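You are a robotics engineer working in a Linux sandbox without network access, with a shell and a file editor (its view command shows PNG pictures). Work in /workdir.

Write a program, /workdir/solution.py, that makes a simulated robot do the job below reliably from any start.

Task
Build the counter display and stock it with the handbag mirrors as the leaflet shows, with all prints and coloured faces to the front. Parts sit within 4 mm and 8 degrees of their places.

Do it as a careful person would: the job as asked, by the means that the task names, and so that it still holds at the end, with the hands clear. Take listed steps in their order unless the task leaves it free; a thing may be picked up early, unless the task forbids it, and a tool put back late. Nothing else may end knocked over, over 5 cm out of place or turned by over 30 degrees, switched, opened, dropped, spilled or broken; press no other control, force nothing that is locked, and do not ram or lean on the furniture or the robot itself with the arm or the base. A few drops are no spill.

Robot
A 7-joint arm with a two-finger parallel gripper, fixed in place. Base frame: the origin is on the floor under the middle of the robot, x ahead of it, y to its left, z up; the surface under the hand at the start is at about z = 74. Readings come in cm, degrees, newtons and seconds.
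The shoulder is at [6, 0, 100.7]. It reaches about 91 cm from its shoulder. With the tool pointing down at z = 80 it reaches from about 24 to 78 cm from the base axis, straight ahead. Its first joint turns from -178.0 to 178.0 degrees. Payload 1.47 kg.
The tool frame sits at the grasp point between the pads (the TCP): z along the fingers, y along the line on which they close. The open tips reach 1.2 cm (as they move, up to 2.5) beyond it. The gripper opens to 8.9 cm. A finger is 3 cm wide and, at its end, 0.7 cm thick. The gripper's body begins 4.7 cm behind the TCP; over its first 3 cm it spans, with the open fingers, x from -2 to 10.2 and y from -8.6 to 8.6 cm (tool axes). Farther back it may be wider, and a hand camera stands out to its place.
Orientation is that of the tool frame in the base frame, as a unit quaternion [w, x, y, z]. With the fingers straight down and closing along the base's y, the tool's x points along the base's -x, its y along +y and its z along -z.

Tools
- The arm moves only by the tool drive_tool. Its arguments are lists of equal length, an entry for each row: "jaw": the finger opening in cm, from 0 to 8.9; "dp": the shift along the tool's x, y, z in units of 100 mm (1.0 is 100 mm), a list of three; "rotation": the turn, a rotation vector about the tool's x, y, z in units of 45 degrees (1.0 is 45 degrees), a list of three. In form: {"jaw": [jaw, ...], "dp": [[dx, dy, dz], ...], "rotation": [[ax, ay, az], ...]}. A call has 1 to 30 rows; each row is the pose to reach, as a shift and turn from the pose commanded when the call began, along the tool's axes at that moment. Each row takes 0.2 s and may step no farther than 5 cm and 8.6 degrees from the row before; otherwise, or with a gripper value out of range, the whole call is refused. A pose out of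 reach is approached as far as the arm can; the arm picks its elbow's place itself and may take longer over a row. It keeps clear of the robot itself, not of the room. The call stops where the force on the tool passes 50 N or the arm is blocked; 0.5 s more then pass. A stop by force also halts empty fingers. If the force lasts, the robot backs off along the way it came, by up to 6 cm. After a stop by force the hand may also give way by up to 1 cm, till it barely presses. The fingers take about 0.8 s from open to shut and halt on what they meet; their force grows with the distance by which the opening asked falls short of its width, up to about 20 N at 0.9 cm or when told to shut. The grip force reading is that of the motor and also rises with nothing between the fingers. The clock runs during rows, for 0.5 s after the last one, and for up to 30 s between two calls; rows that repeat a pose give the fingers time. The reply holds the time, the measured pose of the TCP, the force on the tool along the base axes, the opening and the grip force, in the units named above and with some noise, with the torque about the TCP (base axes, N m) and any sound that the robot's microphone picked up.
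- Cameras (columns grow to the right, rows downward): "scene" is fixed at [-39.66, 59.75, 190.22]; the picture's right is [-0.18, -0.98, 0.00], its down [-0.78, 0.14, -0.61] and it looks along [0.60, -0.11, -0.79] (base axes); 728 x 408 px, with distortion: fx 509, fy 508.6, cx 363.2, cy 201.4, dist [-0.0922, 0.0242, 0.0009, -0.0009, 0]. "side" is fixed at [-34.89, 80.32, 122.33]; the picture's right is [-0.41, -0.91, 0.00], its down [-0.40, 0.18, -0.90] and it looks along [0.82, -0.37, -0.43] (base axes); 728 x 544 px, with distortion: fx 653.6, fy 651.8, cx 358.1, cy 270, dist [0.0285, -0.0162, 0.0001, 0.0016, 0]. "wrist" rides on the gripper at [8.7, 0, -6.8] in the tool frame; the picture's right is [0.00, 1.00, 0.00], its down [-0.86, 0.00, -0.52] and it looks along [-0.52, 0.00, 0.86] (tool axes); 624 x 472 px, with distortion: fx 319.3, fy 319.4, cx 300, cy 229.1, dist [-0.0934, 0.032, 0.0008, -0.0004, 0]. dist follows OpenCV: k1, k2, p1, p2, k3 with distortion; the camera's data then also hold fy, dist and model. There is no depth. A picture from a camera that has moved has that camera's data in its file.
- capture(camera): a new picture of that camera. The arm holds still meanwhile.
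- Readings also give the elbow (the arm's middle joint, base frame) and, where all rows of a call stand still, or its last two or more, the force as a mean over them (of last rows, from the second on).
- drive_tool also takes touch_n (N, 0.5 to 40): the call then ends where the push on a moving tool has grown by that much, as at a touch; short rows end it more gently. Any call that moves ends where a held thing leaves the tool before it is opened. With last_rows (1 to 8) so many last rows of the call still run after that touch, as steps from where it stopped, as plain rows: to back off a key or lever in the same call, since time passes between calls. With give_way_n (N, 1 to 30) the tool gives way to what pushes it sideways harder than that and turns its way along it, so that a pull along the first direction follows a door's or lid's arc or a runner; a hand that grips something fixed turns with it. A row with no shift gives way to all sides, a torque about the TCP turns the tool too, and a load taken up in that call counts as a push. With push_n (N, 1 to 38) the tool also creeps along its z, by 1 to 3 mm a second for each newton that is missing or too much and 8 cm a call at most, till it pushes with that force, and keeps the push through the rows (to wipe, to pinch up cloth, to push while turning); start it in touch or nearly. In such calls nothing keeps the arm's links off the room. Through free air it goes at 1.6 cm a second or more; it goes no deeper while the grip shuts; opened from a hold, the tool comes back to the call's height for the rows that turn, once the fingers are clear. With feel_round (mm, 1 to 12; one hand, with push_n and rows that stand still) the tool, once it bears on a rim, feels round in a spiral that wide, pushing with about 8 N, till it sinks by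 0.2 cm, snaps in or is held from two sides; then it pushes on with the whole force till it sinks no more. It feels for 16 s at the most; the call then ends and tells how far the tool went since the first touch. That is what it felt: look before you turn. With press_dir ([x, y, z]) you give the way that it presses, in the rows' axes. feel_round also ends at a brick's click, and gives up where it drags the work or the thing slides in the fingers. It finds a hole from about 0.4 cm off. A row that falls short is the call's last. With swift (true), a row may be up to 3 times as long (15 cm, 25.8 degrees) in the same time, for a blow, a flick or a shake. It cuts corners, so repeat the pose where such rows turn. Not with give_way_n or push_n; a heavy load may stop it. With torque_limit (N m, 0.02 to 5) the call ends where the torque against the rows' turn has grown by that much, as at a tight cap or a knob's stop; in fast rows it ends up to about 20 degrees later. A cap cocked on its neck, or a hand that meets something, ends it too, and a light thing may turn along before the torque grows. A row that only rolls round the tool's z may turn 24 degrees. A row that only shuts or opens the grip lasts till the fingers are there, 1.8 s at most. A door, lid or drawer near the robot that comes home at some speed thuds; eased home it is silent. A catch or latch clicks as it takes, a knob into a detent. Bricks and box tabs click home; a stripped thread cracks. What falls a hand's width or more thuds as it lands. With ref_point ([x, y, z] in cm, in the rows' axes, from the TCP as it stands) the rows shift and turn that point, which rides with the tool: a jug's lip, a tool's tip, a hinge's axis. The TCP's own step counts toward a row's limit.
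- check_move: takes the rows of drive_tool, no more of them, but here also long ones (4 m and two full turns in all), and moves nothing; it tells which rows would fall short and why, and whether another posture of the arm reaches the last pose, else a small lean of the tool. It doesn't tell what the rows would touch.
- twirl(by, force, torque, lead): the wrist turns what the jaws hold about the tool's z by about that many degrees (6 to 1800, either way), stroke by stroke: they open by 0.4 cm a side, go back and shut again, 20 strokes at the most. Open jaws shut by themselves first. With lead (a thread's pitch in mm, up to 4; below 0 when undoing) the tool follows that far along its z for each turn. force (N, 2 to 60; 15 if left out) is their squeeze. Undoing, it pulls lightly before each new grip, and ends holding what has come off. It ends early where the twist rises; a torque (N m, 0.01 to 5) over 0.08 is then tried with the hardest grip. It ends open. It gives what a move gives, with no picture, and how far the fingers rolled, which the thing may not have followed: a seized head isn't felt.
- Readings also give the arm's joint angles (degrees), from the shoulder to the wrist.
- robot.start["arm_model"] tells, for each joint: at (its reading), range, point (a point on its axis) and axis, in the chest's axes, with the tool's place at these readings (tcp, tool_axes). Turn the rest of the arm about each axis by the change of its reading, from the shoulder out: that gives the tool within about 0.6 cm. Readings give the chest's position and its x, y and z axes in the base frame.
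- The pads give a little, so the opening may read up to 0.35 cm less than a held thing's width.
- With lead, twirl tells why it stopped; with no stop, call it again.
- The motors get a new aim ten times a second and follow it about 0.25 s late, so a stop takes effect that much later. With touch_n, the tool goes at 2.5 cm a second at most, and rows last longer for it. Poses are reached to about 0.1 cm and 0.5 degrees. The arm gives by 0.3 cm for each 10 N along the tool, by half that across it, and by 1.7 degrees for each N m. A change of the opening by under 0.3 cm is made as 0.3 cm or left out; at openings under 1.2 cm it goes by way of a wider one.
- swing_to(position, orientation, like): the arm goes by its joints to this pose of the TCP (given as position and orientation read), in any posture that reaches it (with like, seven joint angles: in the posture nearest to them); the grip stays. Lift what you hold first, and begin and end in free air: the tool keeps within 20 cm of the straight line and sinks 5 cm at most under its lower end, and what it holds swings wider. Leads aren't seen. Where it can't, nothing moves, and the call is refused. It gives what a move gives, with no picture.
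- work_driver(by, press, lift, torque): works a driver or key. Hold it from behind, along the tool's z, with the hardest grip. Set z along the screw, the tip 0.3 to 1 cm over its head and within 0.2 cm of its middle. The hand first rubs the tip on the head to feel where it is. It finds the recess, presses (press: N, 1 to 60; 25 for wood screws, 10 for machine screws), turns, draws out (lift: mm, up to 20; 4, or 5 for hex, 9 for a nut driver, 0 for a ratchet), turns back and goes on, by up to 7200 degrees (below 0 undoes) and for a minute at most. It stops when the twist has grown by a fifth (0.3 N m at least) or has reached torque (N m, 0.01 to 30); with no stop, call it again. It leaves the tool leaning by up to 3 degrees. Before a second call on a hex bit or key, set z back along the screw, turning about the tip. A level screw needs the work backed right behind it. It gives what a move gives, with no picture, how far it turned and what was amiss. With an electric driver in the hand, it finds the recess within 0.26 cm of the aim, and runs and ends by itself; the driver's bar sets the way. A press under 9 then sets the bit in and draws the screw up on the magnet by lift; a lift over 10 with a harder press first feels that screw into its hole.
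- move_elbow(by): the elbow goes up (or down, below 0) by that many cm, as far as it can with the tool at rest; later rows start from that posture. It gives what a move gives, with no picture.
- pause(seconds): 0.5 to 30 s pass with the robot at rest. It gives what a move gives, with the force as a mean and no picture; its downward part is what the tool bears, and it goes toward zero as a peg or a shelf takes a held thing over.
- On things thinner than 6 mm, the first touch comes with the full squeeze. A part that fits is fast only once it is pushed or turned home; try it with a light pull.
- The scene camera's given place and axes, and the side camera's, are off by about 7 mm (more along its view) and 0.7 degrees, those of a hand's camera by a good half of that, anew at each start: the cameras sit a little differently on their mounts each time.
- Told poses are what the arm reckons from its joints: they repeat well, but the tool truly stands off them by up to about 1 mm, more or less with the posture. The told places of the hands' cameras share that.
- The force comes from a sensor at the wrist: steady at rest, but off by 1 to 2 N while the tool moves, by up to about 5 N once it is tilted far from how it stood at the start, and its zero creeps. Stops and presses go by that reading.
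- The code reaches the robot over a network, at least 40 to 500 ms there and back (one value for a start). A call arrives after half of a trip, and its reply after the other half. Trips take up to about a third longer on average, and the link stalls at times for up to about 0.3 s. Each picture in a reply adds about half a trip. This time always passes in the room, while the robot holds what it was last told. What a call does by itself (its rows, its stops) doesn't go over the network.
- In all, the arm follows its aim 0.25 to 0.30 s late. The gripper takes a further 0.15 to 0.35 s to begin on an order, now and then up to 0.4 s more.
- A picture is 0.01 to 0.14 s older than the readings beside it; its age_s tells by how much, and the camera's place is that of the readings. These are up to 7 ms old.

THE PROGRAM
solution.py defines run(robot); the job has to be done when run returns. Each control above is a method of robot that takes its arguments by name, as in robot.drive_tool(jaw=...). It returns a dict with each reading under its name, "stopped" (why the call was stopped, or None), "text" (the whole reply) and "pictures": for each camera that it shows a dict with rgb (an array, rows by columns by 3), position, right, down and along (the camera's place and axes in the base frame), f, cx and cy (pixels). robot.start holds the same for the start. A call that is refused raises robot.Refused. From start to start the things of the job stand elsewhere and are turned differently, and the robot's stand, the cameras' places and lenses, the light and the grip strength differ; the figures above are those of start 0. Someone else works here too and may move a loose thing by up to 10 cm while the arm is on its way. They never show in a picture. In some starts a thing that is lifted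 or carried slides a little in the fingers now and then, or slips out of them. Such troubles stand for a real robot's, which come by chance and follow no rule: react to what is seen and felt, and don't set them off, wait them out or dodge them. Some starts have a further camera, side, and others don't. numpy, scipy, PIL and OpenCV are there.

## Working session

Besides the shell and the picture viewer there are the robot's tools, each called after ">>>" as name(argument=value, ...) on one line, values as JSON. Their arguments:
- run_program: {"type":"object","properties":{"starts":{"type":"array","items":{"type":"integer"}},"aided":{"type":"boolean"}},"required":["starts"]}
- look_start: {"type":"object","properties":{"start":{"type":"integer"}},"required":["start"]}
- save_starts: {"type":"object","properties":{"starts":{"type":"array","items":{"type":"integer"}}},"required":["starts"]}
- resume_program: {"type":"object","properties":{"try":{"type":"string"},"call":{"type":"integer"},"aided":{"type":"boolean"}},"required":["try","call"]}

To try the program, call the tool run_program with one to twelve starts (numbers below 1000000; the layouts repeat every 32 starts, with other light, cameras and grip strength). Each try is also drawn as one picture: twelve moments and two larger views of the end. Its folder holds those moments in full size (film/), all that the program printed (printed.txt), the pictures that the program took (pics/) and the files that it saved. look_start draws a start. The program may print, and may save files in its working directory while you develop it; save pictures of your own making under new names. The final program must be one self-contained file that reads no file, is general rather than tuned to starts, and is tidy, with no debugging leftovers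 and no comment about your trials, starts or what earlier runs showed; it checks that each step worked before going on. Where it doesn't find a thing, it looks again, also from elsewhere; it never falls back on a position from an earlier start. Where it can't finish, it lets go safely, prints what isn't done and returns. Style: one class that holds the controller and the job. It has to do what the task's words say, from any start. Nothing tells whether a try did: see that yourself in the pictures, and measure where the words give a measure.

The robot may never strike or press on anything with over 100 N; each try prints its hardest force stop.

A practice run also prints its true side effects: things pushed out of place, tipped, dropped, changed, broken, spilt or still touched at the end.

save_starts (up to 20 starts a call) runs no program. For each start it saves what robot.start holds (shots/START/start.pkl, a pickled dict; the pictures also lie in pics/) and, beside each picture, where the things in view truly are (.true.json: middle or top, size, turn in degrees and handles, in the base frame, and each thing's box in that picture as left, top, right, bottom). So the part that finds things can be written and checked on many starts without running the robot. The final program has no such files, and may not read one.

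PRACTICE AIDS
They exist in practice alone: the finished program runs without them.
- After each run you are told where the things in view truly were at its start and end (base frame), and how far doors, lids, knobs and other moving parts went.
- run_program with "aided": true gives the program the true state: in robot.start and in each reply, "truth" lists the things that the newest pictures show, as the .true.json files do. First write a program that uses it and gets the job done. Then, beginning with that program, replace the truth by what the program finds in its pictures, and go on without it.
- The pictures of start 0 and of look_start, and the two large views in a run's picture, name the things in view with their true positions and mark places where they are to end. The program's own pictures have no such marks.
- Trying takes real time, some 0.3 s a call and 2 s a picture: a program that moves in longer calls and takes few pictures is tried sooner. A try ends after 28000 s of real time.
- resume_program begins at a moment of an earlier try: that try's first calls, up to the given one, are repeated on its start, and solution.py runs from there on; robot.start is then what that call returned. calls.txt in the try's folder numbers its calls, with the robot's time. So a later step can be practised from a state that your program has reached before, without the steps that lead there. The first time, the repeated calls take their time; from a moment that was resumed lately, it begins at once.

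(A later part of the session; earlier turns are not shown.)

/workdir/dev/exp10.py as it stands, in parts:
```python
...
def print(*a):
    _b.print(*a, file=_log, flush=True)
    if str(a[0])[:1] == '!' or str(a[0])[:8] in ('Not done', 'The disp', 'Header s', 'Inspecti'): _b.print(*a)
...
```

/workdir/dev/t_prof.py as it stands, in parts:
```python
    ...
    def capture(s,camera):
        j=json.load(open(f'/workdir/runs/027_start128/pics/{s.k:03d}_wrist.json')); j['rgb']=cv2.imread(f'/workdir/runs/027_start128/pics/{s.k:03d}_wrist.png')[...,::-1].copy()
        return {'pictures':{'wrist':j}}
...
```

>>> run_program(starts=[160,161,162,163,164,165,166,167,168,169,170,171])

```text
start 160: the program ran to its end; ended at 837 s after 520 calls; force stops 0; side effects: none; picture: runs/034_start160/film.png
truly, at the start (base frame, cm): display base middle [44.2, 38.5, 75.0], turned 113.0 degrees; stepped side middle [27.4, 66.3, 80.4], turned -57.0 degrees; sign post middle [23.5, 70.3, 84.3], turned 123.0 degrees; stepped side middle [30.1, 62.1, 80.4], turned -57.0 degrees; sign post middle [25.8, 75.6, 84.3], turned 123.0 degrees; slotted step middle [57.4, 1.3, 74.9], turned 149.0 degrees; slotted step middle [59.6, 10.8, 74.9], turned -47.0 degrees; slotted step middle [65.3, 16.7, 74.9], turned -45.0 degrees; header sign middle [73.3, 25.8, 77.2], turned -51.0 degrees; price ticket middle [69.6, 22.9, 76.5], turned -51.0 degrees; handbag mirror middle [5.8, 56.4, 77.6], turned -42.0 degrees; handbag mirror middle [8.6, 59.5, 77.6], turned -42.0 degrees; handbag mirror middle [11.4, 62.7, 77.6], turned -42.0 degrees; handbag mirror middle [14.1, 54.5, 77.6], turned -42.0 degrees; handbag mirror middle [17.0, 57.6, 77.6], turned -42.0 degrees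; handbag mirror middle [11.3, 51.4, 77.6], turned -42.0 degrees
truly, at the end (base frame, cm): display base middle [44.2, 38.5, 75.0], turned 113.0 degrees; stepped side middle [39.9, 48.9, 80.1], turned 113.0 degrees; sign post middle [40.1, 27.6, 84.4], turned 83.0 degrees; stepped side middle [48.6, 28.2, 80.1], turned 113.0 degrees; sign post middle [33.6, 43.3, 84.4], turned -67.0 degrees; slotted step middle [44.3, 38.6, 82.0], turned -67.0 degrees; slotted step middle [48.1, 40.2, 79.0], turned 113.0 degrees; slotted step middle [40.4, 36.9, 85.0], turned -67.0 degrees; header sign middle [36.8, 35.5, 93.9], turned 113.0 degrees; price ticket middle [51.8, 41.7, 76.8], turned 113.0 degrees; handbag mirror middle [40.4, 37.0, 87.7], turned 113.0 degrees; handbag mirror middle [37.8, 43.2, 87.7], turned 113.0 degrees; handbag mirror middle [43.0, 30.8, 87.7], turned 113.0 degrees; handbag mirror middle [46.8, 32.5, 84.7], turned 113.0 degrees; handbag mirror middle [44.3, 38.7, 84.7], turned 113.0 degrees; handbag mirror middle [41.7, 44.9, 84.7], turned 113.0 degrees
The display is built and stocked.

start 161: the program ran to its end; ended at 1406 s after 636 calls; force stops 0; side effects: none; picture: runs/034_start161/film.png
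truly, at the start (base frame, cm): display base middle [37.9, 40.0, 75.0], turned 36.0 degrees; stepped side middle [24.2, 67.0, 80.4], turned -46.0 degrees; sign post middle [19.6, 70.2, 84.3], turned 134.0 degrees; stepped side middle [27.7, 63.4, 80.4], turned -46.0 degrees; sign post middle [20.9, 75.8, 84.3], turned 134.0 degrees; slotted step middle [50.2, 9.9, 74.9], turned -46.0 degrees; slotted step middle [54.5, 14.9, 74.9], turned -44.0 degrees; slotted step middle [61.7, 19.5, 74.9], turned -50.0 degrees; header sign middle [64.6, 41.9, 76.7], turned 141.0 degrees; price ticket middle [69.0, 22.2, 76.5], turned -48.0 degrees; handbag mirror middle [3.0, 56.6, 77.6], turned -37.0 degrees; handbag mirror middle [5.5, 60.0, 77.6], turned -37.0 degrees; handbag mirror middle [8.1, 63.3, 77.6], turned -37.0 degrees; handbag mirror middle [11.5, 55.4, 77.6], turned -37.0 degrees; handbag mirror middle [14.0, 58.8, 77.6], turned -37.0 degrees; handbag mirror middle [9.0, 52.1, 77.6], turned -37.0 degrees
truly, at the end (base frame, cm): display base middle [37.9, 40.0, 75.0], turned 36.0 degrees; stepped side middle [46.9, 46.7, 80.1], turned 36.0 degrees; sign post middle [26.3, 41.4, 84.4], turned 66.0 degrees; stepped side middle [28.9, 33.4, 80.1], turned 37.0 degrees; sign post middle [40.0, 51.5, 84.4], turned -152.0 degrees; slotted step middle [40.5, 36.7, 79.0], turned 36.0 degrees; slotted step middle [38.0, 40.1, 82.0], turned -143.0 degrees; slotted step middle [35.5, 43.5, 85.0], turned -144.0 degrees; header sign middle [33.3, 46.5, 93.9], turned 36.0 degrees; price ticket middle [42.8, 33.4, 76.8], turned 36.0 degrees; handbag mirror middle [35.5, 43.5, 87.7], turned 36.0 degrees; handbag mirror middle [32.6, 36.2, 84.7], turned 36.0 degrees; handbag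 mirror middle [30.2, 39.5, 87.7], turned 36.0 degrees; handbag mirror middle [40.9, 47.6, 87.7], turned 37.0 degrees; handbag mirror middle [38.1, 40.1, 84.7], turned 37.0 degrees; handbag mirror middle [43.4, 44.2, 84.7], turned 37.0 degrees
Price ticket: the ticket slipped out of the fingers.
Pink mirror of the top row: the pink slipped out of the fingers.
The display is built and stocked.

start 162: the program ran to its end; ended at 1469 s after 971 calls; force stops 0; side effects: none; picture: runs/034_start162/film.png
truly, at the start (base frame, cm): display base middle [42.9, 32.9, 75.0], turned 54.0 degrees; stepped side middle [31.2, 58.5, 80.4], turned -78.0 degrees; sign post middle [29.1, 63.6, 84.3], turned 102.0 degrees; stepped side middle [32.3, 53.6, 80.4], turned -78.0 degrees; sign post middle [33.1, 67.8, 84.3], turned 102.0 degrees; slotted step middle [63.6, -4.9, 74.9], turned -35.0 degrees; slotted step middle [49.1, 15.7, 74.9], turned 50.0 degrees; slotted step middle [67.2, 3.8, 74.9], turned -48.0 degrees; header sign middle [81.4, 24.5, 76.7], turned 131.0 degrees; price ticket middle [70.9, 13.5, 76.5], turned -49.0 degrees; handbag mirror middle [6.3, 47.2, 77.6], turned -39.0 degrees; handbag mirror middle [9.0, 50.5, 77.6], turned -39.0 degrees; handbag mirror middle [11.6, 53.7, 77.6], turned -39.0 degrees; handbag mirror middle [14.8, 45.7, 77.6], turned -39.0 degrees; handbag mirror middle [17.4, 48.9, 77.6], turned -39.0 degrees; handbag mirror middle [12.1, 42.5, 77.6], turned -39.0 degrees
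truly, at the end (base frame, cm): display base middle [43.4, 32.7, 75.0], turned 52.0 degrees; stepped side middle [50.3, 41.5, 80.1], turned 52.0 degrees; sign post middle [31.8, 31.0, 84.4], turned -38.0 degrees; stepped side middle [36.4, 23.9, 80.1], turned 52.0 degrees; sign post middle [42.3, 44.4, 84.4], turned 22.0 degrees; slotted step middle [43.4, 32.7, 82.0], turned 52.0 degrees; slotted step middle [46.7, 30.2, 79.0], turned 52.0 degrees; slotted step middle [40.0, 35.3, 85.0], turned -128.0 degrees; header sign middle [37.0, 37.7, 93.9], turned 52.0 degrees; price ticket middle [49.8, 27.6, 76.8], turned 51.0 degrees; handbag mirror middle [40.1, 35.3, 87.7], turned 53.0 degrees; handbag mirror middle [44.1, 40.6, 87.7], turned 52.0 degrees; handbag mirror middle [35.9, 30.1, 87.7], turned 51.0 degrees; handbag mirror middle [39.2, 27.5, 84.7], turned 52.0 degrees; handbag mirror middle [43.4, 32.7, 84.7], turned 52.0 degrees; handbag mirror middle [47.6, 38.0, 84.7], turned 52.0 degrees
Right side: the side does not go in.
Right side: the side does not go in.
Right side: the side does not go in.
Right side: the side does not go in.
Price ticket: the ticket slipped out of the fingers.
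The display is built and stocked.

start 163: the program ran to its end; ended at 927 s after 527 calls; force stops 0; side effects: none; picture: runs/034_start163/film.png
truly, at the start (base frame, cm): display base middle [41.2, -14.9, 75.0], turned -91.0 degrees; stepped side middle [56.9, 16.2, 80.4], turned -72.0 degrees; sign post middle [54.3, 21.2, 84.3], turned 108.0 degrees; stepped side middle [58.5, 11.5, 80.4], turned -72.0 degrees; sign post middle [57.9, 25.7, 84.3], turned 108.0 degrees; slotted step middle [28.6, -43.2, 74.9], turned 92.0 degrees; slotted step middle [34.8, -44.5, 74.9], turned -92.0 degrees; slotted step middle [40.9, -50.6, 74.9], turned 88.0 degrees; header sign middle [57.5, -11.5, 76.7], turned -96.0 degrees; price ticket middle [50.7, -46.3, 76.5], turned -94.0 degrees; handbag mirror middle [30.0, 22.7, 77.6], turned -93.0 degrees; handbag mirror middle [34.1, 22.4, 77.6], turned -93.0 degrees; handbag mirror middle [38.3, 22.2, 77.6], turned -93.0 degrees; handbag mirror middle [33.7, 14.9, 77.6], turned -93.0 degrees; handbag mirror middle [37.9, 14.7, 77.6], turned -93.0 degrees; handbag mirror middle [29.5, 15.2, 77.6], turned -93.0 degrees
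truly, at the end (base frame, cm): display base middle [41.2, -14.9, 75.0], turned -91.0 degrees; stepped side middle [41.0, -26.1, 80.1], turned -91.0 degrees; sign post middle [49.1, -23.5, 84.4], turned 89.0 degrees; stepped side middle [41.4, -3.7, 80.1], turned -91.0 degrees; sign post middle [49.4, -6.6, 84.4], turned 89.0 degrees; slotted step middle [45.4, -15.0, 85.0], turned -91.0 degrees; slotted step middle [41.2, -14.9, 82.0], turned 89.0 degrees; slotted step middle [37.0, -14.8, 79.0], turned -91.0 degrees; header sign middle [49.3, -15.1, 93.9], turned -91.0 degrees; price ticket middle [33.0, -14.8, 76.8], turned -91.0 degrees; handbag mirror middle [45.4, -15.1, 87.7], turned -91.0 degrees; handbag mirror middle [45.2, -21.8, 87.7], turned -92.0 degrees; handbag mirror middle [45.5, -8.4, 87.7], turned -92.0 degrees; handbag mirror middle [41.4, -8.2, 84.7], turned -92.0 degrees; handbag mirror middle [41.2, -14.9, 84.7], turned -91.0 degrees; handbag mirror middle [41.0, -21.6, 84.7], turned -91.0 degrees
The display is built and stocked.

start 164: the program ran to its end; ended at 899 s after 551 calls; force stops 0; side effects: none; picture: runs/034_start164/film.png
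truly, at the start (base frame, cm): display base middle [44.0, 29.6, 75.0], turned -49.0 degrees; stepped side middle [29.9, 59.6, 80.4], turned -35.0 degrees; sign post middle [24.8, 61.9, 84.3], turned 145.0 degrees; stepped side middle [34.1, 56.7, 80.4], turned -35.0 degrees; sign post middle [24.9, 67.6, 84.3], turned 145.0 degrees; slotted step middle [49.5, 2.9, 74.9], turned -44.0 degrees; slotted step middle [65.6, -3.1, 74.9], turned -40.0 degrees; slotted step middle [66.2, 9.0, 74.9], turned -45.0 degrees; header sign middle [77.8, 26.8, 76.7], turned -53.0 degrees; price ticket middle [70.0, 14.8, 76.5], turned -45.0 degrees; handbag mirror middle [7.4, 44.8, 77.6], turned -43.0 degrees; handbag mirror middle [10.3, 47.9, 77.6], turned -43.0 degrees; handbag mirror middle [13.2, 51.0, 77.6], turned -43.0 degrees; handbag mirror middle [15.8, 42.8, 77.6], turned -43.0 degrees; handbag mirror middle [18.7, 45.8, 77.6], turned -43.0 degrees; handbag mirror middle [12.9, 39.7, 77.6], turned -43.0 degrees
truly, at the end (base frame, cm): display base middle [44.0, 29.6, 75.0], turned -49.0 degrees; stepped side middle [51.3, 21.1, 80.1], turned -49.0 degrees; sign post middle [44.5, 41.2, 84.4], turned -169.0 degrees; stepped side middle [36.7, 38.1, 80.1], turned -49.0 degrees; sign post middle [55.6, 28.4, 84.4], turned 161.0 degrees; slotted step middle [40.9, 26.9, 79.0], turned 131.0 degrees; slotted step middle [44.0, 29.7, 82.0], turned 131.0 degrees; slotted step middle [47.2, 32.4, 85.0], turned -49.0 degrees; header sign middle [50.1, 34.8, 93.9], turned -49.0 degrees; price ticket middle [37.8, 24.2, 76.8], turned -49.0 degrees; handbag mirror middle [48.5, 24.6, 84.7], turned -49.0 degrees; handbag mirror middle [51.6, 27.4, 87.7], turned -49.0 degrees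; handbag mirror middle [42.9, 37.5, 87.7], turned -49.0 degrees; handbag mirror middle [39.6, 34.8, 84.7], turned -50.0 degrees; handbag mirror middle [44.0, 29.7, 84.7], turned -49.0 degrees; handbag mirror middle [47.3, 32.4, 87.7], turned -49.0 degrees
The display is built and stocked.

start 165: the program ran to its end; ended at 934 s after 592 calls; force stops 0; side effects: none; picture: runs/034_start165/film.png
truly, at the start (base frame, cm): display base middle [40.6, -10.7, 75.0], turned 89.0 degrees; stepped side middle [55.9, 16.2, 80.4], turned -92.0 degrees; sign post middle [55.1, 21.8, 84.3], turned 88.0 degrees; stepped side middle [55.7, 11.2, 80.4], turned -92.0 degrees; sign post middle [60.0, 24.8, 84.3], turned 88.0 degrees; slotted step middle [31.9, -40.8, 74.9], turned -90.0 degrees; slotted step middle [38.9, -43.0, 74.9], turned -89.0 degrees; slotted step middle [46.1, -43.5, 74.9], turned -94.0 degrees; header sign middle [70.7, -41.1, 76.7], turned -95.0 degrees; price ticket middle [53.6, -40.1, 76.5], turned -90.0 degrees; handbag mirror middle [35.9, 27.5, 77.6], turned -95.0 degrees; handbag mirror middle [40.1, 27.1, 77.6], turned -95.0 degrees; handbag mirror middle [44.2, 26.7, 77.6], turned -95.0 degrees; handbag mirror middle [39.3, 19.6, 77.6], turned -95.0 degrees; handbag mirror middle [43.5, 19.2, 77.6], turned -95.0 degrees; handbag mirror middle [35.2, 20.0, 77.6], turned -95.0 degrees
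truly, at the end (base frame, cm): display base middle [40.6, -10.7, 75.0], turned 89.0 degrees; stepped side middle [40.9, 0.5, 80.1], turned 89.0 degrees; sign post middle [32.4, -19.0, 84.4], turned 6.0 degrees; stepped side middle [40.4, -21.9, 80.1], turned 89.0 degrees; sign post middle [32.8, -2.0, 84.4], turned 88.0 degrees; slotted step middle [36.5, -10.7, 85.0], turned -91.0 degrees; slotted step middle [44.9, -10.9, 79.0], turned -92.0 degrees; slotted step middle [40.7, -10.7, 82.0], turned 89.0 degrees; header sign middle [32.7, -10.4, 93.9], turned 89.0 degrees; price ticket middle [48.8, -10.9, 76.8], turned 88.0 degrees; handbag mirror middle [36.5, -10.6, 87.7], turned 89.0 degrees; handbag mirror middle [36.7, -3.9, 87.7], turned 89.0 degrees; handbag mirror middle [36.4, -17.3, 87.7], turned 88.0 degrees; handbag mirror middle [40.6, -17.3, 84.7], turned 88.0 degrees; handbag mirror middle [40.8, -10.7, 84.7], turned 88.0 degrees; handbag mirror middle [44.8, -17.5, 81.7], turned 88.0 degrees
Yellow mirror of the middle row: the yellow slipped out of the fingers.
The display is built and stocked.

start 166: the program ran to its end; ended at 1373 s after 755 calls; force stops 0; side effects: none; picture: runs/034_start166/film.png
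truly, at the start (base frame, cm): display base middle [51.8, -9.3, 75.0], turned -171.0 degrees; stepped side middle [59.5, 18.1, 80.4], turned -59.0 degrees; sign post middle [55.8, 22.2, 84.3], turned 121.0 degrees; stepped side middle [62.0, 13.8, 80.4], turned -59.0 degrees; sign post middle [58.2, 27.5, 84.3], turned 121.0 degrees; slotted step middle [31.9, -51.2, 74.9], turned 100.0 degrees; slotted step middle [40.9, -39.7, 74.9], turned -91.0 degrees; slotted step middle [47.4, -41.0, 74.9], turned -91.0 degrees; header sign middle [67.0, -49.6, 76.7], turned 107.0 degrees; price ticket middle [53.5, -39.1, 76.5], turned -92.0 degrees; handbag mirror middle [31.5, 27.8, 77.6], turned -88.0 degrees; handbag mirror middle [35.7, 27.9, 77.6], turned -88.0 degrees; handbag mirror middle [39.9, 28.1, 77.6], turned -88.0 degrees; handbag mirror middle [36.0, 20.4, 77.6], turned -88.0 degrees; handbag mirror middle [40.2, 20.6, 77.6], turned -88.0 degrees; handbag mirror middle [31.8, 20.3, 77.6], turned -88.0 degrees
truly, at the end (base frame, cm): display base middle [51.8, -9.3, 75.0], turned -171.0 degrees; stepped side middle [40.8, -11.0, 80.1], turned -171.0 degrees; sign post middle [44.7, -18.5, 84.4], turned -141.0 degrees; stepped side middle [63.0, -7.6, 80.1], turned -171.0 degrees; sign post middle [61.5, -15.9, 84.4], turned 9.0 degrees; slotted step middle [52.0, -9.3, 82.0], turned -171.0 degrees; slotted step middle [51.3, -5.2, 79.0], turned 9.0 degrees; slotted step middle [52.6, -13.5, 85.0], turned 9.0 degrees; header sign middle [53.2, -17.2, 93.9], turned -171.0 degrees; price ticket middle [73.7, -44.6, 74.2], turned -80.0 degrees; handbag mirror middle [52.6, -13.5, 87.7], turned -171.0 degrees; handbag mirror middle [46.0, -14.6, 87.7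], turned -171.0 degrees; handbag mirror middle [59.3, -12.5, 87.7], turned -171.0 degrees; handbag mirror middle [58.7, -8.3, 84.7], turned -171.0 degrees; handbag mirror middle [52.1, -9.3, 84.7], turned -172.0 degrees; handbag mirror middle [45.4, -10.3, 84.7], turned -171.0 degrees
Top step: the step slipped out of the fingers.
Top step: the step had to be slid into the open.
Price ticket: the ticket slipped out of the fingers.
Price ticket: the ticket slipped out of the fingers.
Price ticket: there is no way to bring a ticket.
Price ticket: row 1 steps farther than a row can; nothing moved.
Price ticket: there is no clear way.
Price ticket: row 1 steps farther than a row can; nothing moved.
Price ticket: row 1 steps farther than a row can; nothing moved.
Price ticket: there is no way to bring a ticket.
Price ticket: there is no way to bring a ticket.
Price ticket: there is no way to bring a ticket.
Price ticket: there is no way to bring a ticket.
Price ticket: there is no way to bring a ticket.
Price ticket: there is no way to bring a ticket.
Price ticket: there is no way to bring a ticket.
Price ticket: there is no way to bring a ticket.
Price ticket: there is no way to bring a ticket.
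Price ticket: there is no way to bring a ticket.
Price ticket: there is no way to bring a ticket.
Not done: price ticket.

start 167: the program ran to its end; ended at 1112 s after 633 calls; force stops 0; side effects: none; picture: runs/034_start167/film.png
truly, at the start (base frame, cm): display base middle [49.9, -10.2, 75.0], turned -84.0 degrees; stepped side middle [61.1, 20.6, 80.4], turned -58.0 degrees; sign post middle [57.3, 24.7, 84.3], turned 122.0 degrees; stepped side middle [63.8, 16.3, 80.4], turned -58.0 degrees; sign post middle [59.7, 30.0, 84.3], turned 122.0 degrees; slotted step middle [33.5, -36.4, 74.9], turned -91.0 degrees; slotted step middle [39.8, -39.5, 74.9], turned -92.0 degrees; slotted step middle [46.1, -39.1, 74.9], turned -91.0 degrees; header sign middle [67.4, -50.5, 76.7], turned 86.0 degrees; price ticket middle [53.0, -38.9, 76.5], turned -90.0 degrees; handbag mirror middle [33.1, 29.4, 77.6], turned -80.0 degrees; handbag mirror middle [37.2, 30.1, 77.6], turned -80.0 degrees; handbag mirror middle [41.3, 30.9, 77.6], turned -80.0 degrees; handbag mirror middle [38.5, 22.8, 77.6], turned -80.0 degrees; handbag mirror middle [42.7, 23.5, 77.6], turned -80.0 degrees; handbag mirror middle [34.4, 22.0, 77.6], turned -80.0 degrees
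truly, at the end (base frame, cm): display base middle [49.9, -10.2, 75.0], turned -84.0 degrees; stepped side middle [50.9, -21.4, 80.1], turned -84.0 degrees; sign post middle [58.6, -17.9, 84.4], turned 96.0 degrees; stepped side middle [48.8, 0.9, 80.1], turned -84.0 degrees; sign post middle [57.0, -1.0, 84.4], turned 96.0 degrees; slotted step middle [49.8, -10.3, 82.0], turned -84.0 degrees; slotted step middle [45.6, -10.7, 79.0], turned -85.0 degrees; slotted step middle [54.0, -9.9, 85.0], turned -85.0 degrees; header sign middle [57.8, -9.6, 93.9], turned -85.0 degrees; price ticket middle [41.7, -11.0, 76.8], turned -84.0 degrees; handbag mirror middle [54.0, -10.0, 87.7], turned -85.0 degrees; handbag mirror middle [54.7, -16.6, 87.7], turned -85.0 degrees; handbag mirror middle [53.3, -3.2, 87.7], turned -85.0 degrees; handbag mirror middle [49.1, -3.7, 84.7], turned -84.0 degrees; handbag mirror middle [49.8, -10.4, 84.7], turned -85.0 degrees; handbag mirror middle [50.4, -17.0, 84.7], turned -84.0 degrees
Pink mirror of the middle row: the pink slipped out of the fingers.
The display is built and stocked.

start 168: the program ran to its end; ended at 1075 s after 538 calls; force stops 0; side effects: none; picture: runs/034_start168/film.png
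truly, at the start (base frame, cm): display base middle [38.1, 35.4, 75.0], turned 21.0 degrees; stepped side middle [28.4, 64.4, 80.4], turned -27.0 degrees; sign post middle [23.1, 66.0, 84.3], turned 153.0 degrees; stepped side middle [32.9, 62.1, 80.4], turned -27.0 degrees; sign post middle [22.4, 71.7, 84.3], turned 153.0 degrees; slotted step middle [50.0, 0.7, 74.9], turned -44.0 degrees; slotted step middle [54.4, 8.9, 74.9], turned -39.0 degrees; slotted step middle [60.9, 12.1, 74.9], turned -44.0 degrees; header sign middle [69.4, 30.4, 76.7], turned -51.0 degrees; price ticket middle [66.5, 15.9, 76.5], turned -48.0 degrees; handbag mirror middle [0.3, 49.2, 77.6], turned -45.0 degrees; handbag mirror middle [3.3, 52.2, 77.6], turned -45.0 degrees; handbag mirror middle [6.2, 55.1, 77.6], turned -45.0 degrees; handbag mirror middle [8.5, 46.8, 77.6], turned -45.0 degrees; handbag mirror middle [11.5, 49.8, 77.6], turned -45.0 degrees; handbag mirror middle [5.6, 43.9, 77.6], turned -45.0 degrees
truly, at the end (base frame, cm): display base middle [38.1, 35.4, 75.0], turned 21.0 degrees; stepped side middle [48.6, 39.6, 80.1], turned 21.0 degrees; sign post middle [27.3, 39.8, 84.4], turned 142.0 degrees; stepped side middle [27.8, 31.3, 80.1], turned 21.0 degrees; sign post middle [43.1, 46.0, 84.4], turned 82.0 degrees; slotted step middle [38.2, 35.5, 82.0], turned 22.0 degrees; slotted step middle [39.7, 31.6, 79.0], turned -158.0 degrees; slotted step middle [36.7, 39.5, 85.0], turned -158.0 degrees; header sign middle [35.2, 42.9, 93.9], turned 21.0 degrees; price ticket middle [41.2, 27.8, 76.8], turned 22.0 degrees; handbag mirror middle [36.7, 39.4, 87.7], turned 21.0 degrees; handbag mirror middle [43.0, 42.0, 87.7], turned 22.0 degrees; handbag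 mirror middle [38.2, 35.5, 84.7], turned 22.0 degrees; handbag mirror middle [32.0, 33.1, 84.7], turned 23.0 degrees; handbag mirror middle [46.0, 34.1, 81.7], turned 22.0 degrees; handbag mirror middle [44.5, 38.1, 84.7], turned 22.0 degrees
The display is built and stocked.

start 169: the program ran to its end; ended at 907 s after 520 calls; force stops 0; side effects: none; picture: runs/034_start169/film.png
truly, at the start (base frame, cm): display base middle [42.0, -11.5, 75.0], turned -94.0 degrees; stepped side middle [53.1, 17.8, 80.4], turned -83.0 degrees; sign post middle [51.5, 23.2, 84.3], turned 97.0 degrees; stepped side middle [53.7, 12.9, 80.4], turned -83.0 degrees; sign post middle [55.9, 26.9, 84.3], turned 97.0 degrees; slotted step middle [25.5, -43.6, 74.9], turned -88.0 degrees; slotted step middle [33.7, -46.8, 74.9], turned -80.0 degrees; slotted step middle [45.4, -47.8, 74.9], turned -99.0 degrees; header sign middle [60.6, -10.0, 76.7], turned 82.0 degrees; price ticket middle [55.3, -46.4, 76.5], turned -79.0 degrees; handbag mirror middle [30.7, 24.8, 77.6], turned -85.0 degrees; handbag mirror middle [34.8, 25.1, 77.6], turned -85.0 degrees; handbag mirror middle [39.0, 25.5, 77.6], turned -85.0 degrees; handbag mirror middle [35.5, 17.7, 77.6], turned -85.0 degrees; handbag mirror middle [39.7, 18.0, 77.6], turned -85.0 degrees; handbag mirror middle [31.3, 17.3, 77.6], turned -85.0 degrees
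truly, at the end (base frame, cm): display base middle [42.0, -11.5, 75.0], turned -94.0 degrees; stepped side middle [41.2, -22.7, 80.1], turned -94.0 degrees; sign post middle [49.3, -20.6, 84.4], turned 86.0 degrees; stepped side middle [42.8, -0.3, 80.1], turned -94.0 degrees; sign post middle [50.6, -3.6, 84.4], turned 86.0 degrees; slotted step middle [46.1, -11.9, 85.0], turned -94.0 degrees; slotted step middle [42.0, -11.5, 82.0], turned -94.0 degrees; slotted step middle [37.8, -11.2, 79.0], turned -94.0 degrees; header sign middle [49.9, -12.2, 93.9], turned -94.0 degrees; price ticket middle [33.8, -10.8, 76.8], turned -94.0 degrees; handbag mirror middle [46.0, -11.9, 87.7], turned -94.0 degrees; handbag mirror middle [45.6, -18.6, 87.7], turned -94.0 degrees; handbag mirror middle [46.5, -5.2, 87.7], turned -95.0 degrees; handbag mirror middle [42.5, -4.8, 84.7], turned -94.0 degrees; handbag mirror middle [41.9, -11.5, 84.7], turned -95.0 degrees; handbag mirror middle [41.4, -18.2, 84.7], turned -95.0 degrees
The display is built and stocked.

start 170: the program ran to its end; ended at 872 s after 528 calls; force stops 0; side effects: none; picture: runs/034_start170/film.png
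truly, at the start (base frame, cm): display base middle [40.5, -10.6, 75.0], turned -83.0 degrees; stepped side middle [62.3, 19.1, 80.4], turned -77.0 degrees; sign post middle [60.1, 24.3, 84.3], turned 103.0 degrees; stepped side middle [63.3, 14.2, 80.4], turned -77.0 degrees; sign post middle [64.1, 28.4, 84.3], turned 103.0 degrees; slotted step middle [33.1, -41.8, 74.9], turned -86.0 degrees; slotted step middle [39.5, -41.6, 74.9], turned -92.0 degrees; slotted step middle [46.6, -42.4, 74.9], turned -96.0 degrees; header sign middle [68.5, -38.3, 76.7], turned -97.0 degrees; price ticket middle [54.7, -38.4, 76.5], turned -91.0 degrees; handbag mirror middle [36.7, 26.5, 77.6], turned -88.0 degrees; handbag mirror middle [40.9, 26.7, 77.6], turned -88.0 degrees; handbag mirror middle [45.1, 26.8, 77.6], turned -88.0 degrees; handbag mirror middle [41.2, 19.2, 77.6], turned -88.0 degrees; handbag mirror middle [45.4, 19.3, 77.6], turned -88.0 degrees; handbag mirror middle [37.0, 19.0, 77.6], turned -88.0 degrees
truly, at the end (base frame, cm): display base middle [40.5, -10.6, 75.0], turned -83.0 degrees; stepped side middle [41.8, -21.8, 80.1], turned -83.0 degrees; sign post middle [49.5, -18.1, 84.4], turned 97.0 degrees; stepped side middle [39.2, 0.5, 80.1], turned -83.0 degrees; sign post middle [47.5, -1.2, 84.4], turned 97.0 degrees; slotted step middle [40.4, -10.6, 82.0], turned 97.0 degrees; slotted step middle [36.3, -11.2, 79.0], turned -83.0 degrees; slotted step middle [44.6, -10.1, 85.0], turned -83.0 degrees; header sign middle [48.4, -9.6, 93.9], turned -83.0 degrees; price ticket middle [32.4, -11.6, 76.8], turned -83.0 degrees; handbag mirror middle [44.6, -10.1, 87.7], turned -83.0 degrees; handbag mirror middle [45.5, -16.8, 87.7], turned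 -83.0 degrees; handbag mirror middle [43.8, -3.5, 87.7], turned -84.0 degrees; handbag mirror middle [39.6, -3.9, 84.7], turned -84.0 degrees; handbag mirror middle [40.4, -10.6, 84.7], turned -84.0 degrees; handbag mirror middle [41.2, -17.3, 84.7], turned -83.0 degrees
The display is built and stocked.

start 171: the program ran to its end; ended at 2304 s after 1336 calls; force stops 0; side effects: none; picture: runs/034_start171/film.png
truly, at the start (base frame, cm): display base middle [45.2, 34.7, 75.0], turned -110.0 degrees; stepped side middle [31.5, 61.5, 80.4], turned -41.0 degrees; sign post middle [26.7, 64.3, 84.3], turned 139.0 degrees; stepped side middle [35.2, 58.2, 80.4], turned -41.0 degrees; sign post middle [27.4, 70.0, 84.3], turned 139.0 degrees; slotted step middle [58.8, -2.1, 74.9], turned -43.0 degrees; slotted step middle [62.7, 3.2, 74.9], turned -43.0 degrees; slotted step middle [67.5, 11.1, 74.9], turned -48.0 degrees; header sign middle [78.9, 26.9, 76.7], turned -56.0 degrees; price ticket middle [74.7, 14.8, 76.5], turned -45.0 degrees; handbag mirror middle [9.2, 49.5, 77.6], turned -43.0 degrees; handbag mirror middle [12.1, 52.5, 77.6], turned -43.0 degrees; handbag mirror middle [14.9, 55.6, 77.6], turned -43.0 degrees; handbag mirror middle [17.6, 47.5, 77.6], turned -43.0 degrees; handbag mirror middle [20.4, 50.5, 77.6], turned -43.0 degrees; handbag mirror middle [14.7, 44.4, 77.6], turned -43.0 degrees
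truly, at the end (base frame, cm): display base middle [45.2, 34.7, 75.0], turned -110.0 degrees; stepped side middle [41.3, 24.2, 80.1], turned -110.0 degrees; sign post middle [55.6, 39.9, 84.4], turned 69.0 degrees; stepped side middle [49.1, 45.2, 80.1], turned -110.0 degrees; sign post middle [49.8, 24.0, 84.4], turned -110.0 degrees; slotted step middle [45.2, 34.8, 82.0], turned 70.0 degrees; slotted step middle [41.2, 36.3, 79.0], turned 70.0 degrees; slotted step middle [49.1, 33.4, 85.0], turned 70.0 degrees; header sign middle [52.7, 32.0, 93.9], turned -110.0 degrees; price ticket middle [37.5, 37.5, 76.8], turned -110.0 degrees; handbag mirror middle [42.8, 28.6, 84.7], turned -111.0 degrees; handbag mirror middle [46.8, 27.1, 87.7], turned -111.0 degrees; handbag mirror middle [51.4, 39.7, 87.7], turned -111.0 degrees; handbag mirror middle [47.5, 41.2, 84.7], turned -110.0 degrees; handbag mirror middle [45.2, 34.9, 84.7], turned -111.0 degrees; handbag mirror middle [49.1, 33.4, 87.7], turned -110.0 degrees
Left side: the side slipped out of the fingers.
Right side: the side does not go in.
Right side: the side does not go in.
Right side: the side does not go in.
Right side: the side does not go in.
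Right side: the side does not go in.
Right side: the side does not go in.
Right side: the side is not in its place.
Yellow mirror of the top row: the yellow slipped out of the fingers.
The display is built and stocked.
```

```bash
cd /workdir && cat dev/pp.py; sed -n 1,5p runs/034_start162/calls.txt | cut -c1-250; grep -n "" runs/034_start162/calls.txt | sed -n '55,125p' | cut -c1-200
```

```text
import sys,glob,cv2,numpy as np
d=glob.glob(f'/workdir/runs/{sys.argv[1]}')[0]; ims=[]; sc=float(sys.argv[4]); crop=eval(sys.argv[5]) if len(sys.argv)>5 else (0,0,624,472)
for k in eval(sys.argv[2]):
    im=cv2.imread(f'{d}/pics/{k:03d}_wrist.png')[crop[1]:crop[3],crop[0]:crop[2]]; im=(255*(im/255.)**.75).astype('u1')
    im=cv2.resize(im,None,fx=sc,fy=sc,interpolation=cv2.INTER_AREA if sc<1 else cv2.INTER_CUBIC); cv2.putText(im,str(k),(5,20),0,.7,(0,0,255),2); ims.append(im)
c=int(sys.argv[3])
while len(ims)%c: ims.append(0*ims[0])
cv2.imwrite('/workdir/tmp/a.png',np.vstack([np.hstack(ims[i:i+c]) for i in range(0,len(ims),c)]))
1 1.9 s drive_tool
2 4.4 s swing_to
3 6.1 s swing_to
4 7.8 s swing_to
5 9.7 s drive_tool
55:55 99.5 s drive_tool
56:56 99.5 s capture
57:57 100.9 s drive_tool
58:58 102.9 s drive_tool
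59:59 103.0 s capture
60:60 104.3 s drive_tool
61:61 108.7 s drive_tool
62:62 110.0 s drive_tool
63:63 112.0 s drive_tool
64:64 112.1 s capture
65:65 113.3 s drive_tool
66:66 115.4 s drive_tool
67:67 117.0 s swing_to
68:68 118.6 s swing_to
69:69 120.5 s drive_tool
70:70 120.6 s capture
71:71 121.8 s drive_tool
72:72 124.9 s drive_tool
73:73 125.0 s capture
74:74 126.2 s drive_tool
75:75 127.7 s drive_tool
76:76 129.5 s drive_tool
77:77 129.6 s capture
78:78 132.0 s drive_tool
79:79 135.8 s swing_to
80:80 136.9 s drive_tool
81:81 137.0 s capture
82:82 138.2 s drive_tool
83:83 139.5 s drive_tool
84:84 139.6 s capture
85:85 141.2 s drive_tool
86:86 142.4 s drive_tool
87:87 143.7 s drive_tool
88:88 143.8 s capture
89:89 145.4 s drive_tool
90:90 146.7 s drive_tool
91:91 148.0 s drive_tool
92:92 148.1 s capture
93:93 149.8 s drive_tool
94:94 151.1 s drive_tool
95:95 152.3 s drive_tool
96:96 152.4 s capture
97:97 154.1 s drive_tool
98:98 155.4 s drive_tool
99:99 156.7 s drive_tool
100:100 156.8 s capture
101:101 158.3 s drive_tool
102:102 159.5 s drive_tool
103:103 160.8 s drive_tool
104:104 160.8 s capture
105:105 162.4 s drive_tool
106:106 163.7 s drive_tool
107:107 164.9 s drive_tool
108:108 165.0 s capture
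109:109 166.6 s drive_tool
110:110 167.8 s drive_tool
111:111 168.9 s drive_tool
112:112 169.0 s capture
113:113 170.7 s drive_tool
114:114 171.9 s drive_tool
115:115 173.2 s drive_tool
116:116 173.3 s capture
117:117 174.9 s drive_tool
118:118 176.2 s drive_tool
119:119 177.4 s drive_tool
120:120 177.5 s capture
121:121 179.2 s drive_tool
122:122 180.5 s drive_tool
123:123 181.7 s drive_tool
124:124 181.8 s capture
125:125 183.4 s drive_tool
```

View /workdir/runs/034_start162/film.png

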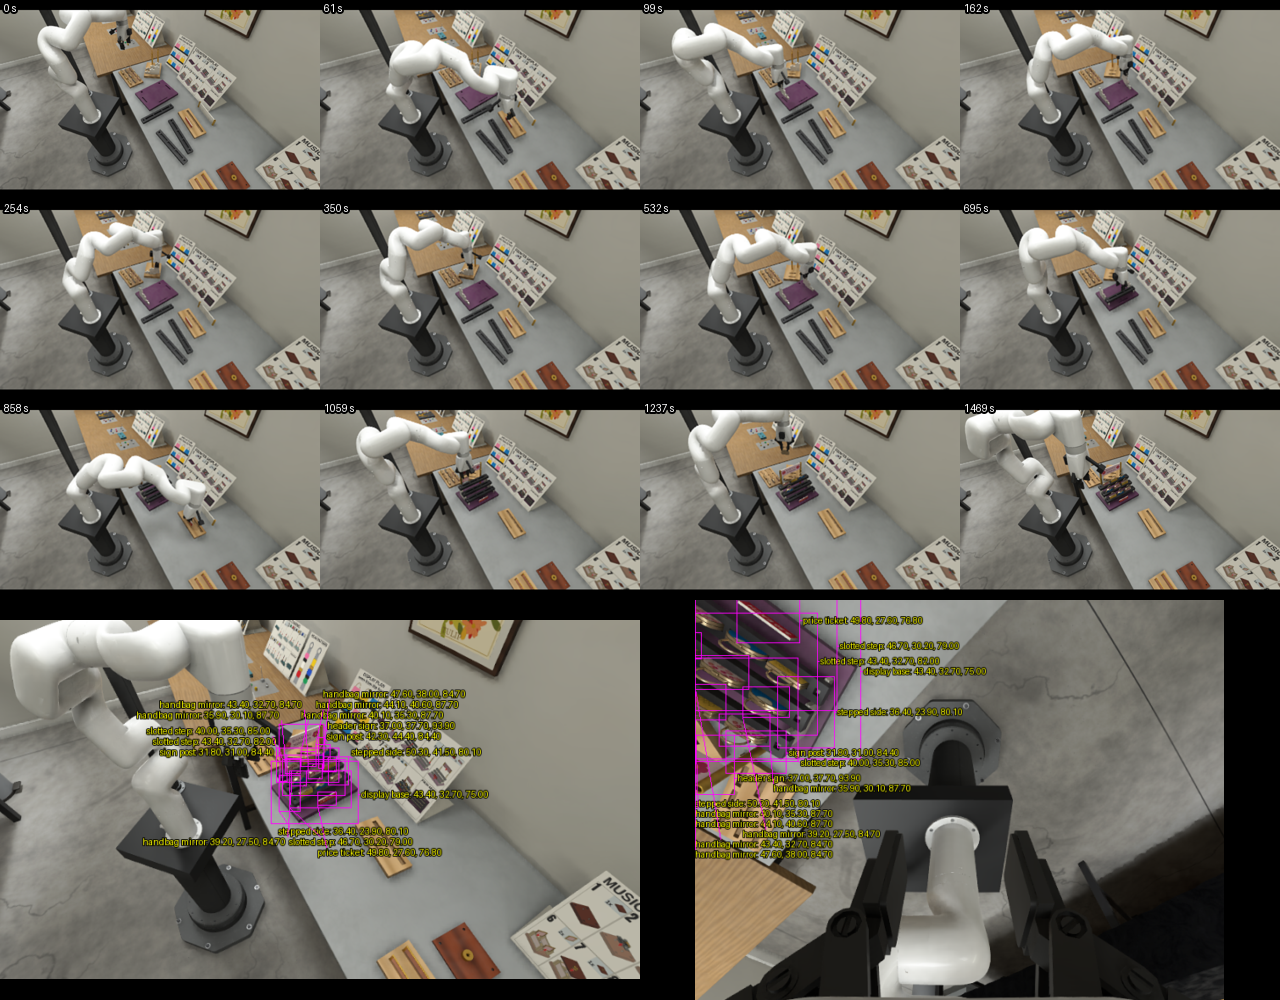

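```bash
cd /workdir && ls runs/034_start162/pics | grep wrist.png | sed -n '1,45p' | tr '\n' ' '; python3 dev/pp.py 034_start162 "[17,18,19,20,21,22,23,24,25,26,27,28]" 4 0.6
```

```text
000_wrist.png 007_wrist.png 010_wrist.png 013_wrist.png 016_wrist.png 019_wrist.png 022_wrist.png 026_wrist.png 030_wrist.png 033_wrist.png 037_wrist.png 041_wrist.png 044_wrist.png 049_wrist.png 056_wrist.png 059_wrist.png 064_wrist.png 070_wrist.png 073_wrist.png 079_wrist.png 086_wrist.png 090_wrist.png 095_wrist.png 1000_wrist.png 1004_wrist.png 1009_wrist.png 100_wrist.png 1012_wrist.png 1018_wrist.png 1023_wrist.png 1026_wrist.png 1029_wrist.png 1032_wrist.png 103_wrist.png 107_wrist.png 112_wrist.png 116_wrist.png 121_wrist.png 125_wrist.png 130_wrist.png 134_wrist.png 139_wrist.png 143_wrist.png 148_wrist.png 152_wrist.png [ WARN:0@0.010] global loadsave.cpp:275 findDecoder imread_('/workdir/runs/034_start162/pics/017_wrist.png'): can't open/read file: check file path/integrity
Traceback (most recent call last):
  File "/workdir/dev/pp.py", line 4, in <module>
    im=cv2.imread(f'{d}/pics/{k:03d}_wrist.png')[crop[1]:crop[3],crop[0]:crop[2]]; im=(255*(im/255.)**.75).astype('u1')
       ~~~~~~~~~~~~~~~~~~~~~~~~~~~~~~~~~~~~~~~~~^^^^^^^^^^^^^^^^^^^^^^^^^^^^^^^^^
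TypeError: 'NoneType' object is not subscriptable
```

View /workdir/tmp/a.png

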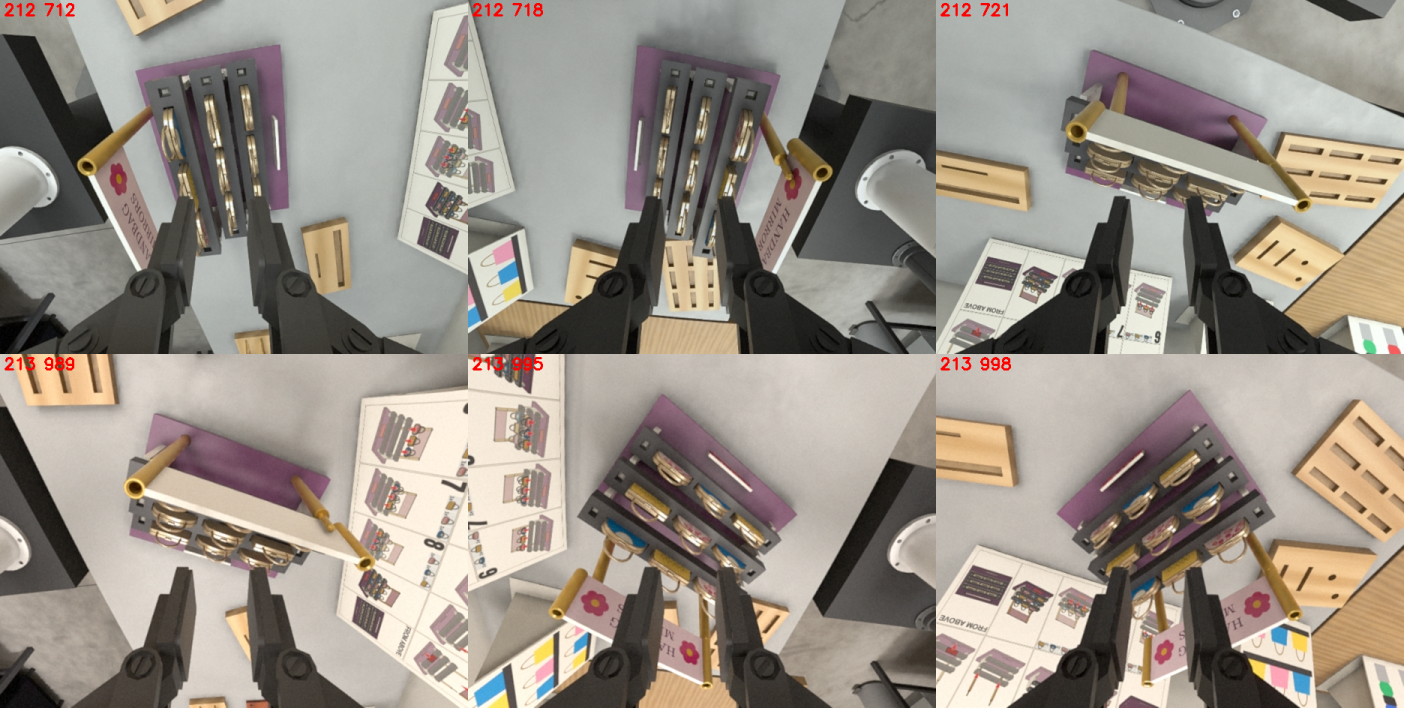

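```bash
cd /workdir && python3 dev/pp.py 034_start162 "[49,56,59,64,70,73,79,86,90,95,100,103]" 4 0.6
```

```text
(no output)
```

View /workdir/tmp/a.png

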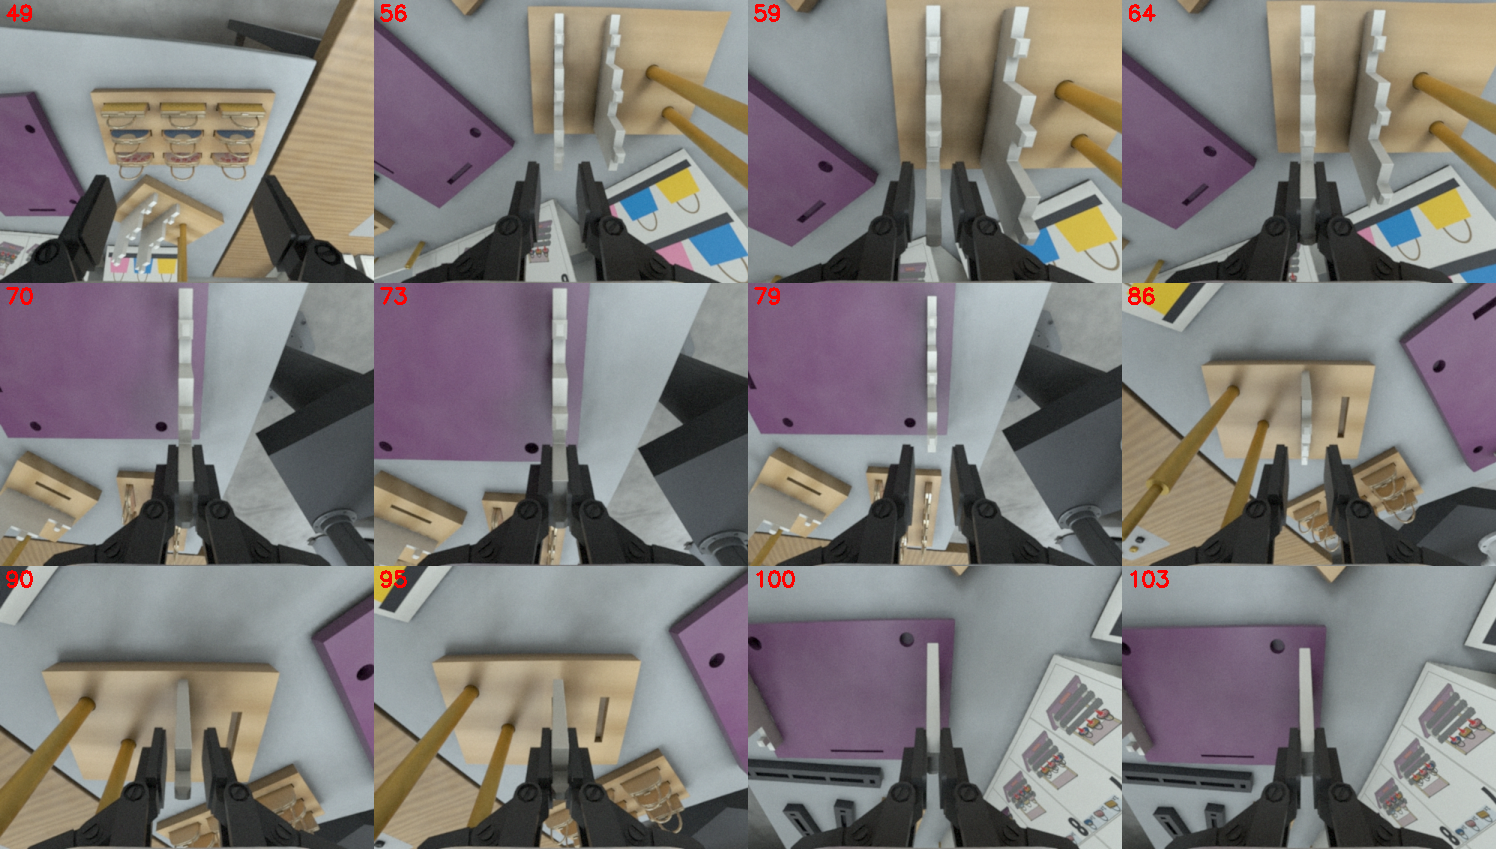

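```bash
cd /workdir && cat > solution.py <<'E'
import numpy as np
def run(robot):
    r = robot.capture(camera="wrist")
    print(r['t'], r['position'], r['orientation'], r['finger_gap'], r['ft_force'])
    T = r['truth']; T = T if isinstance(T, list) else T['things']
    for t in T:
        if 'side' in t['name'] or 'base' in t['name']: print({k: t[k] for k in ('name', 'centre', 'yaw', 'tilt') if k in t})
E
grep -n "" runs/034_start171/calls.txt | sed -n '40,200p' | awk '{printf "%s %s %s | ", $1, $2, substr($4,1,1)}' | sed 's/[0-9]*://g'
```

```text
40 84.3 d | 41 87.0 s | 42 89.7 s | 43 91.4 d | 44 93.2 d | 45 93.5 c | 46 95.2 d | 47 98.2 d | 48 98.6 c | 49 100.2 d | 50 101.8 d | 51 104.0 d | 52 104.4 c | 53 106.3 d | 54 108.8 d | 55 110.9 d | 56 113.7 p | 57 115.0 d | 58 117.8 s | 59 119.5 d | 60 119.9 c | 61 121.7 d | 62 124.3 s | 63 126.0 d | 64 126.4 c | 65 129.1 s | 66 130.4 d | 67 130.7 c | 68 133.6 s | 69 134.8 d | 70 135.2 c | 71 149.1 s | 72 150.4 d | 73 150.8 c | 74 154.0 s | 75 155.3 d | 76 155.7 c | 77 158.1 s | 78 159.4 d | 79 159.8 c | 80 161.7 d | 81 165.4 s | 82 169.2 s | 83 170.8 d | 84 171.2 c | 85 182.9 d | 86 187.5 s | 87 189.3 d | 88 190.7 d | 89 191.1 c | 90 192.6 d | 91 195.9 d | 92 196.3 c | 93 197.8 d | 94 199.3 d | 95 201.3 d | 96 201.7 c | 97 203.7 d | 98 205.4 d | 99 207.3 s | 100 208.6 d | 101 209.0 c | 102 210.6 d | 103 212.9 d | 104 213.2 c | 105 214.8 d | 106 216.9 d | 107 218.4 d | 108 218.8 c | 109 220.3 d | 110 221.6 d | 111 226.4 d | 112 227.9 d | 113 230.2 d | 114 230.6 c | 115 232.1 d | 116 233.8 d | 117 235.6 d | 118 237.6 s | 119 239.4 d | 120 240.7 d | 121 241.1 c | 122 242.7 d | 123 245.8 d | 124 246.1 c | 125 247.7 d | 126 249.2 d | 127 251.3 d | 128 251.7 c | 129 253.6 d | 130 255.7 d | 131 258.4 s | 132 260.3 s | 133 262.4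 d | 134 262.8 c | 135 264.4 d | 136 266.7 d | 137 267.0 c | 138 268.6 d | 139 269.9 d | 140 272.3 d | 141 273.8 d | 142 274.2 c | 143 275.8 d | 144 277.0 d | 145 279.1 d | 146 280.6 d | 147 280.9 c | 148 283.0 d | 149 284.3 d | 150 286.2 d | 151 287.7 d | 152 288.0 c | 153 290.0 d | 154 291.5 d | 155 291.8 c | 156 293.9 d | 157 295.4 d | 158 295.7 c | 159 297.8 d | 160 299.2 d | 161 299.6 c | 162 301.7 d | 163 303.2 d | 164 303.6 c | 165 305.5 d | 166 307.0 d | 167 307.4 c | 168 309.4 d | 169 311.0 d | 170 311.3 c | 171 313.1 d | 172 314.4 d | 173 316.3 d | 174 317.8 d | 175 318.1 c | 176 319.9 d | 177 321.4 d | 178 322.9 d | 179 323.2 c | 180 325.1 d | 181 326.3 d | 182 328.1 d | 183 329.8 d | 184 330.1 c | 185 331.9 d | 186 333.2 d | 187 334.9 d | 188 336.6 d | 189 336.9 c | 190 338.8 d | 191 340.1 d | 192 341.8 d | 193 343.4 d | 194 343.8 c | 195 345.6 d | 196 347.1 d | 197 348.9 d | 198 350.5 d | 199 350.9 c | 200 352.7 d | 
```

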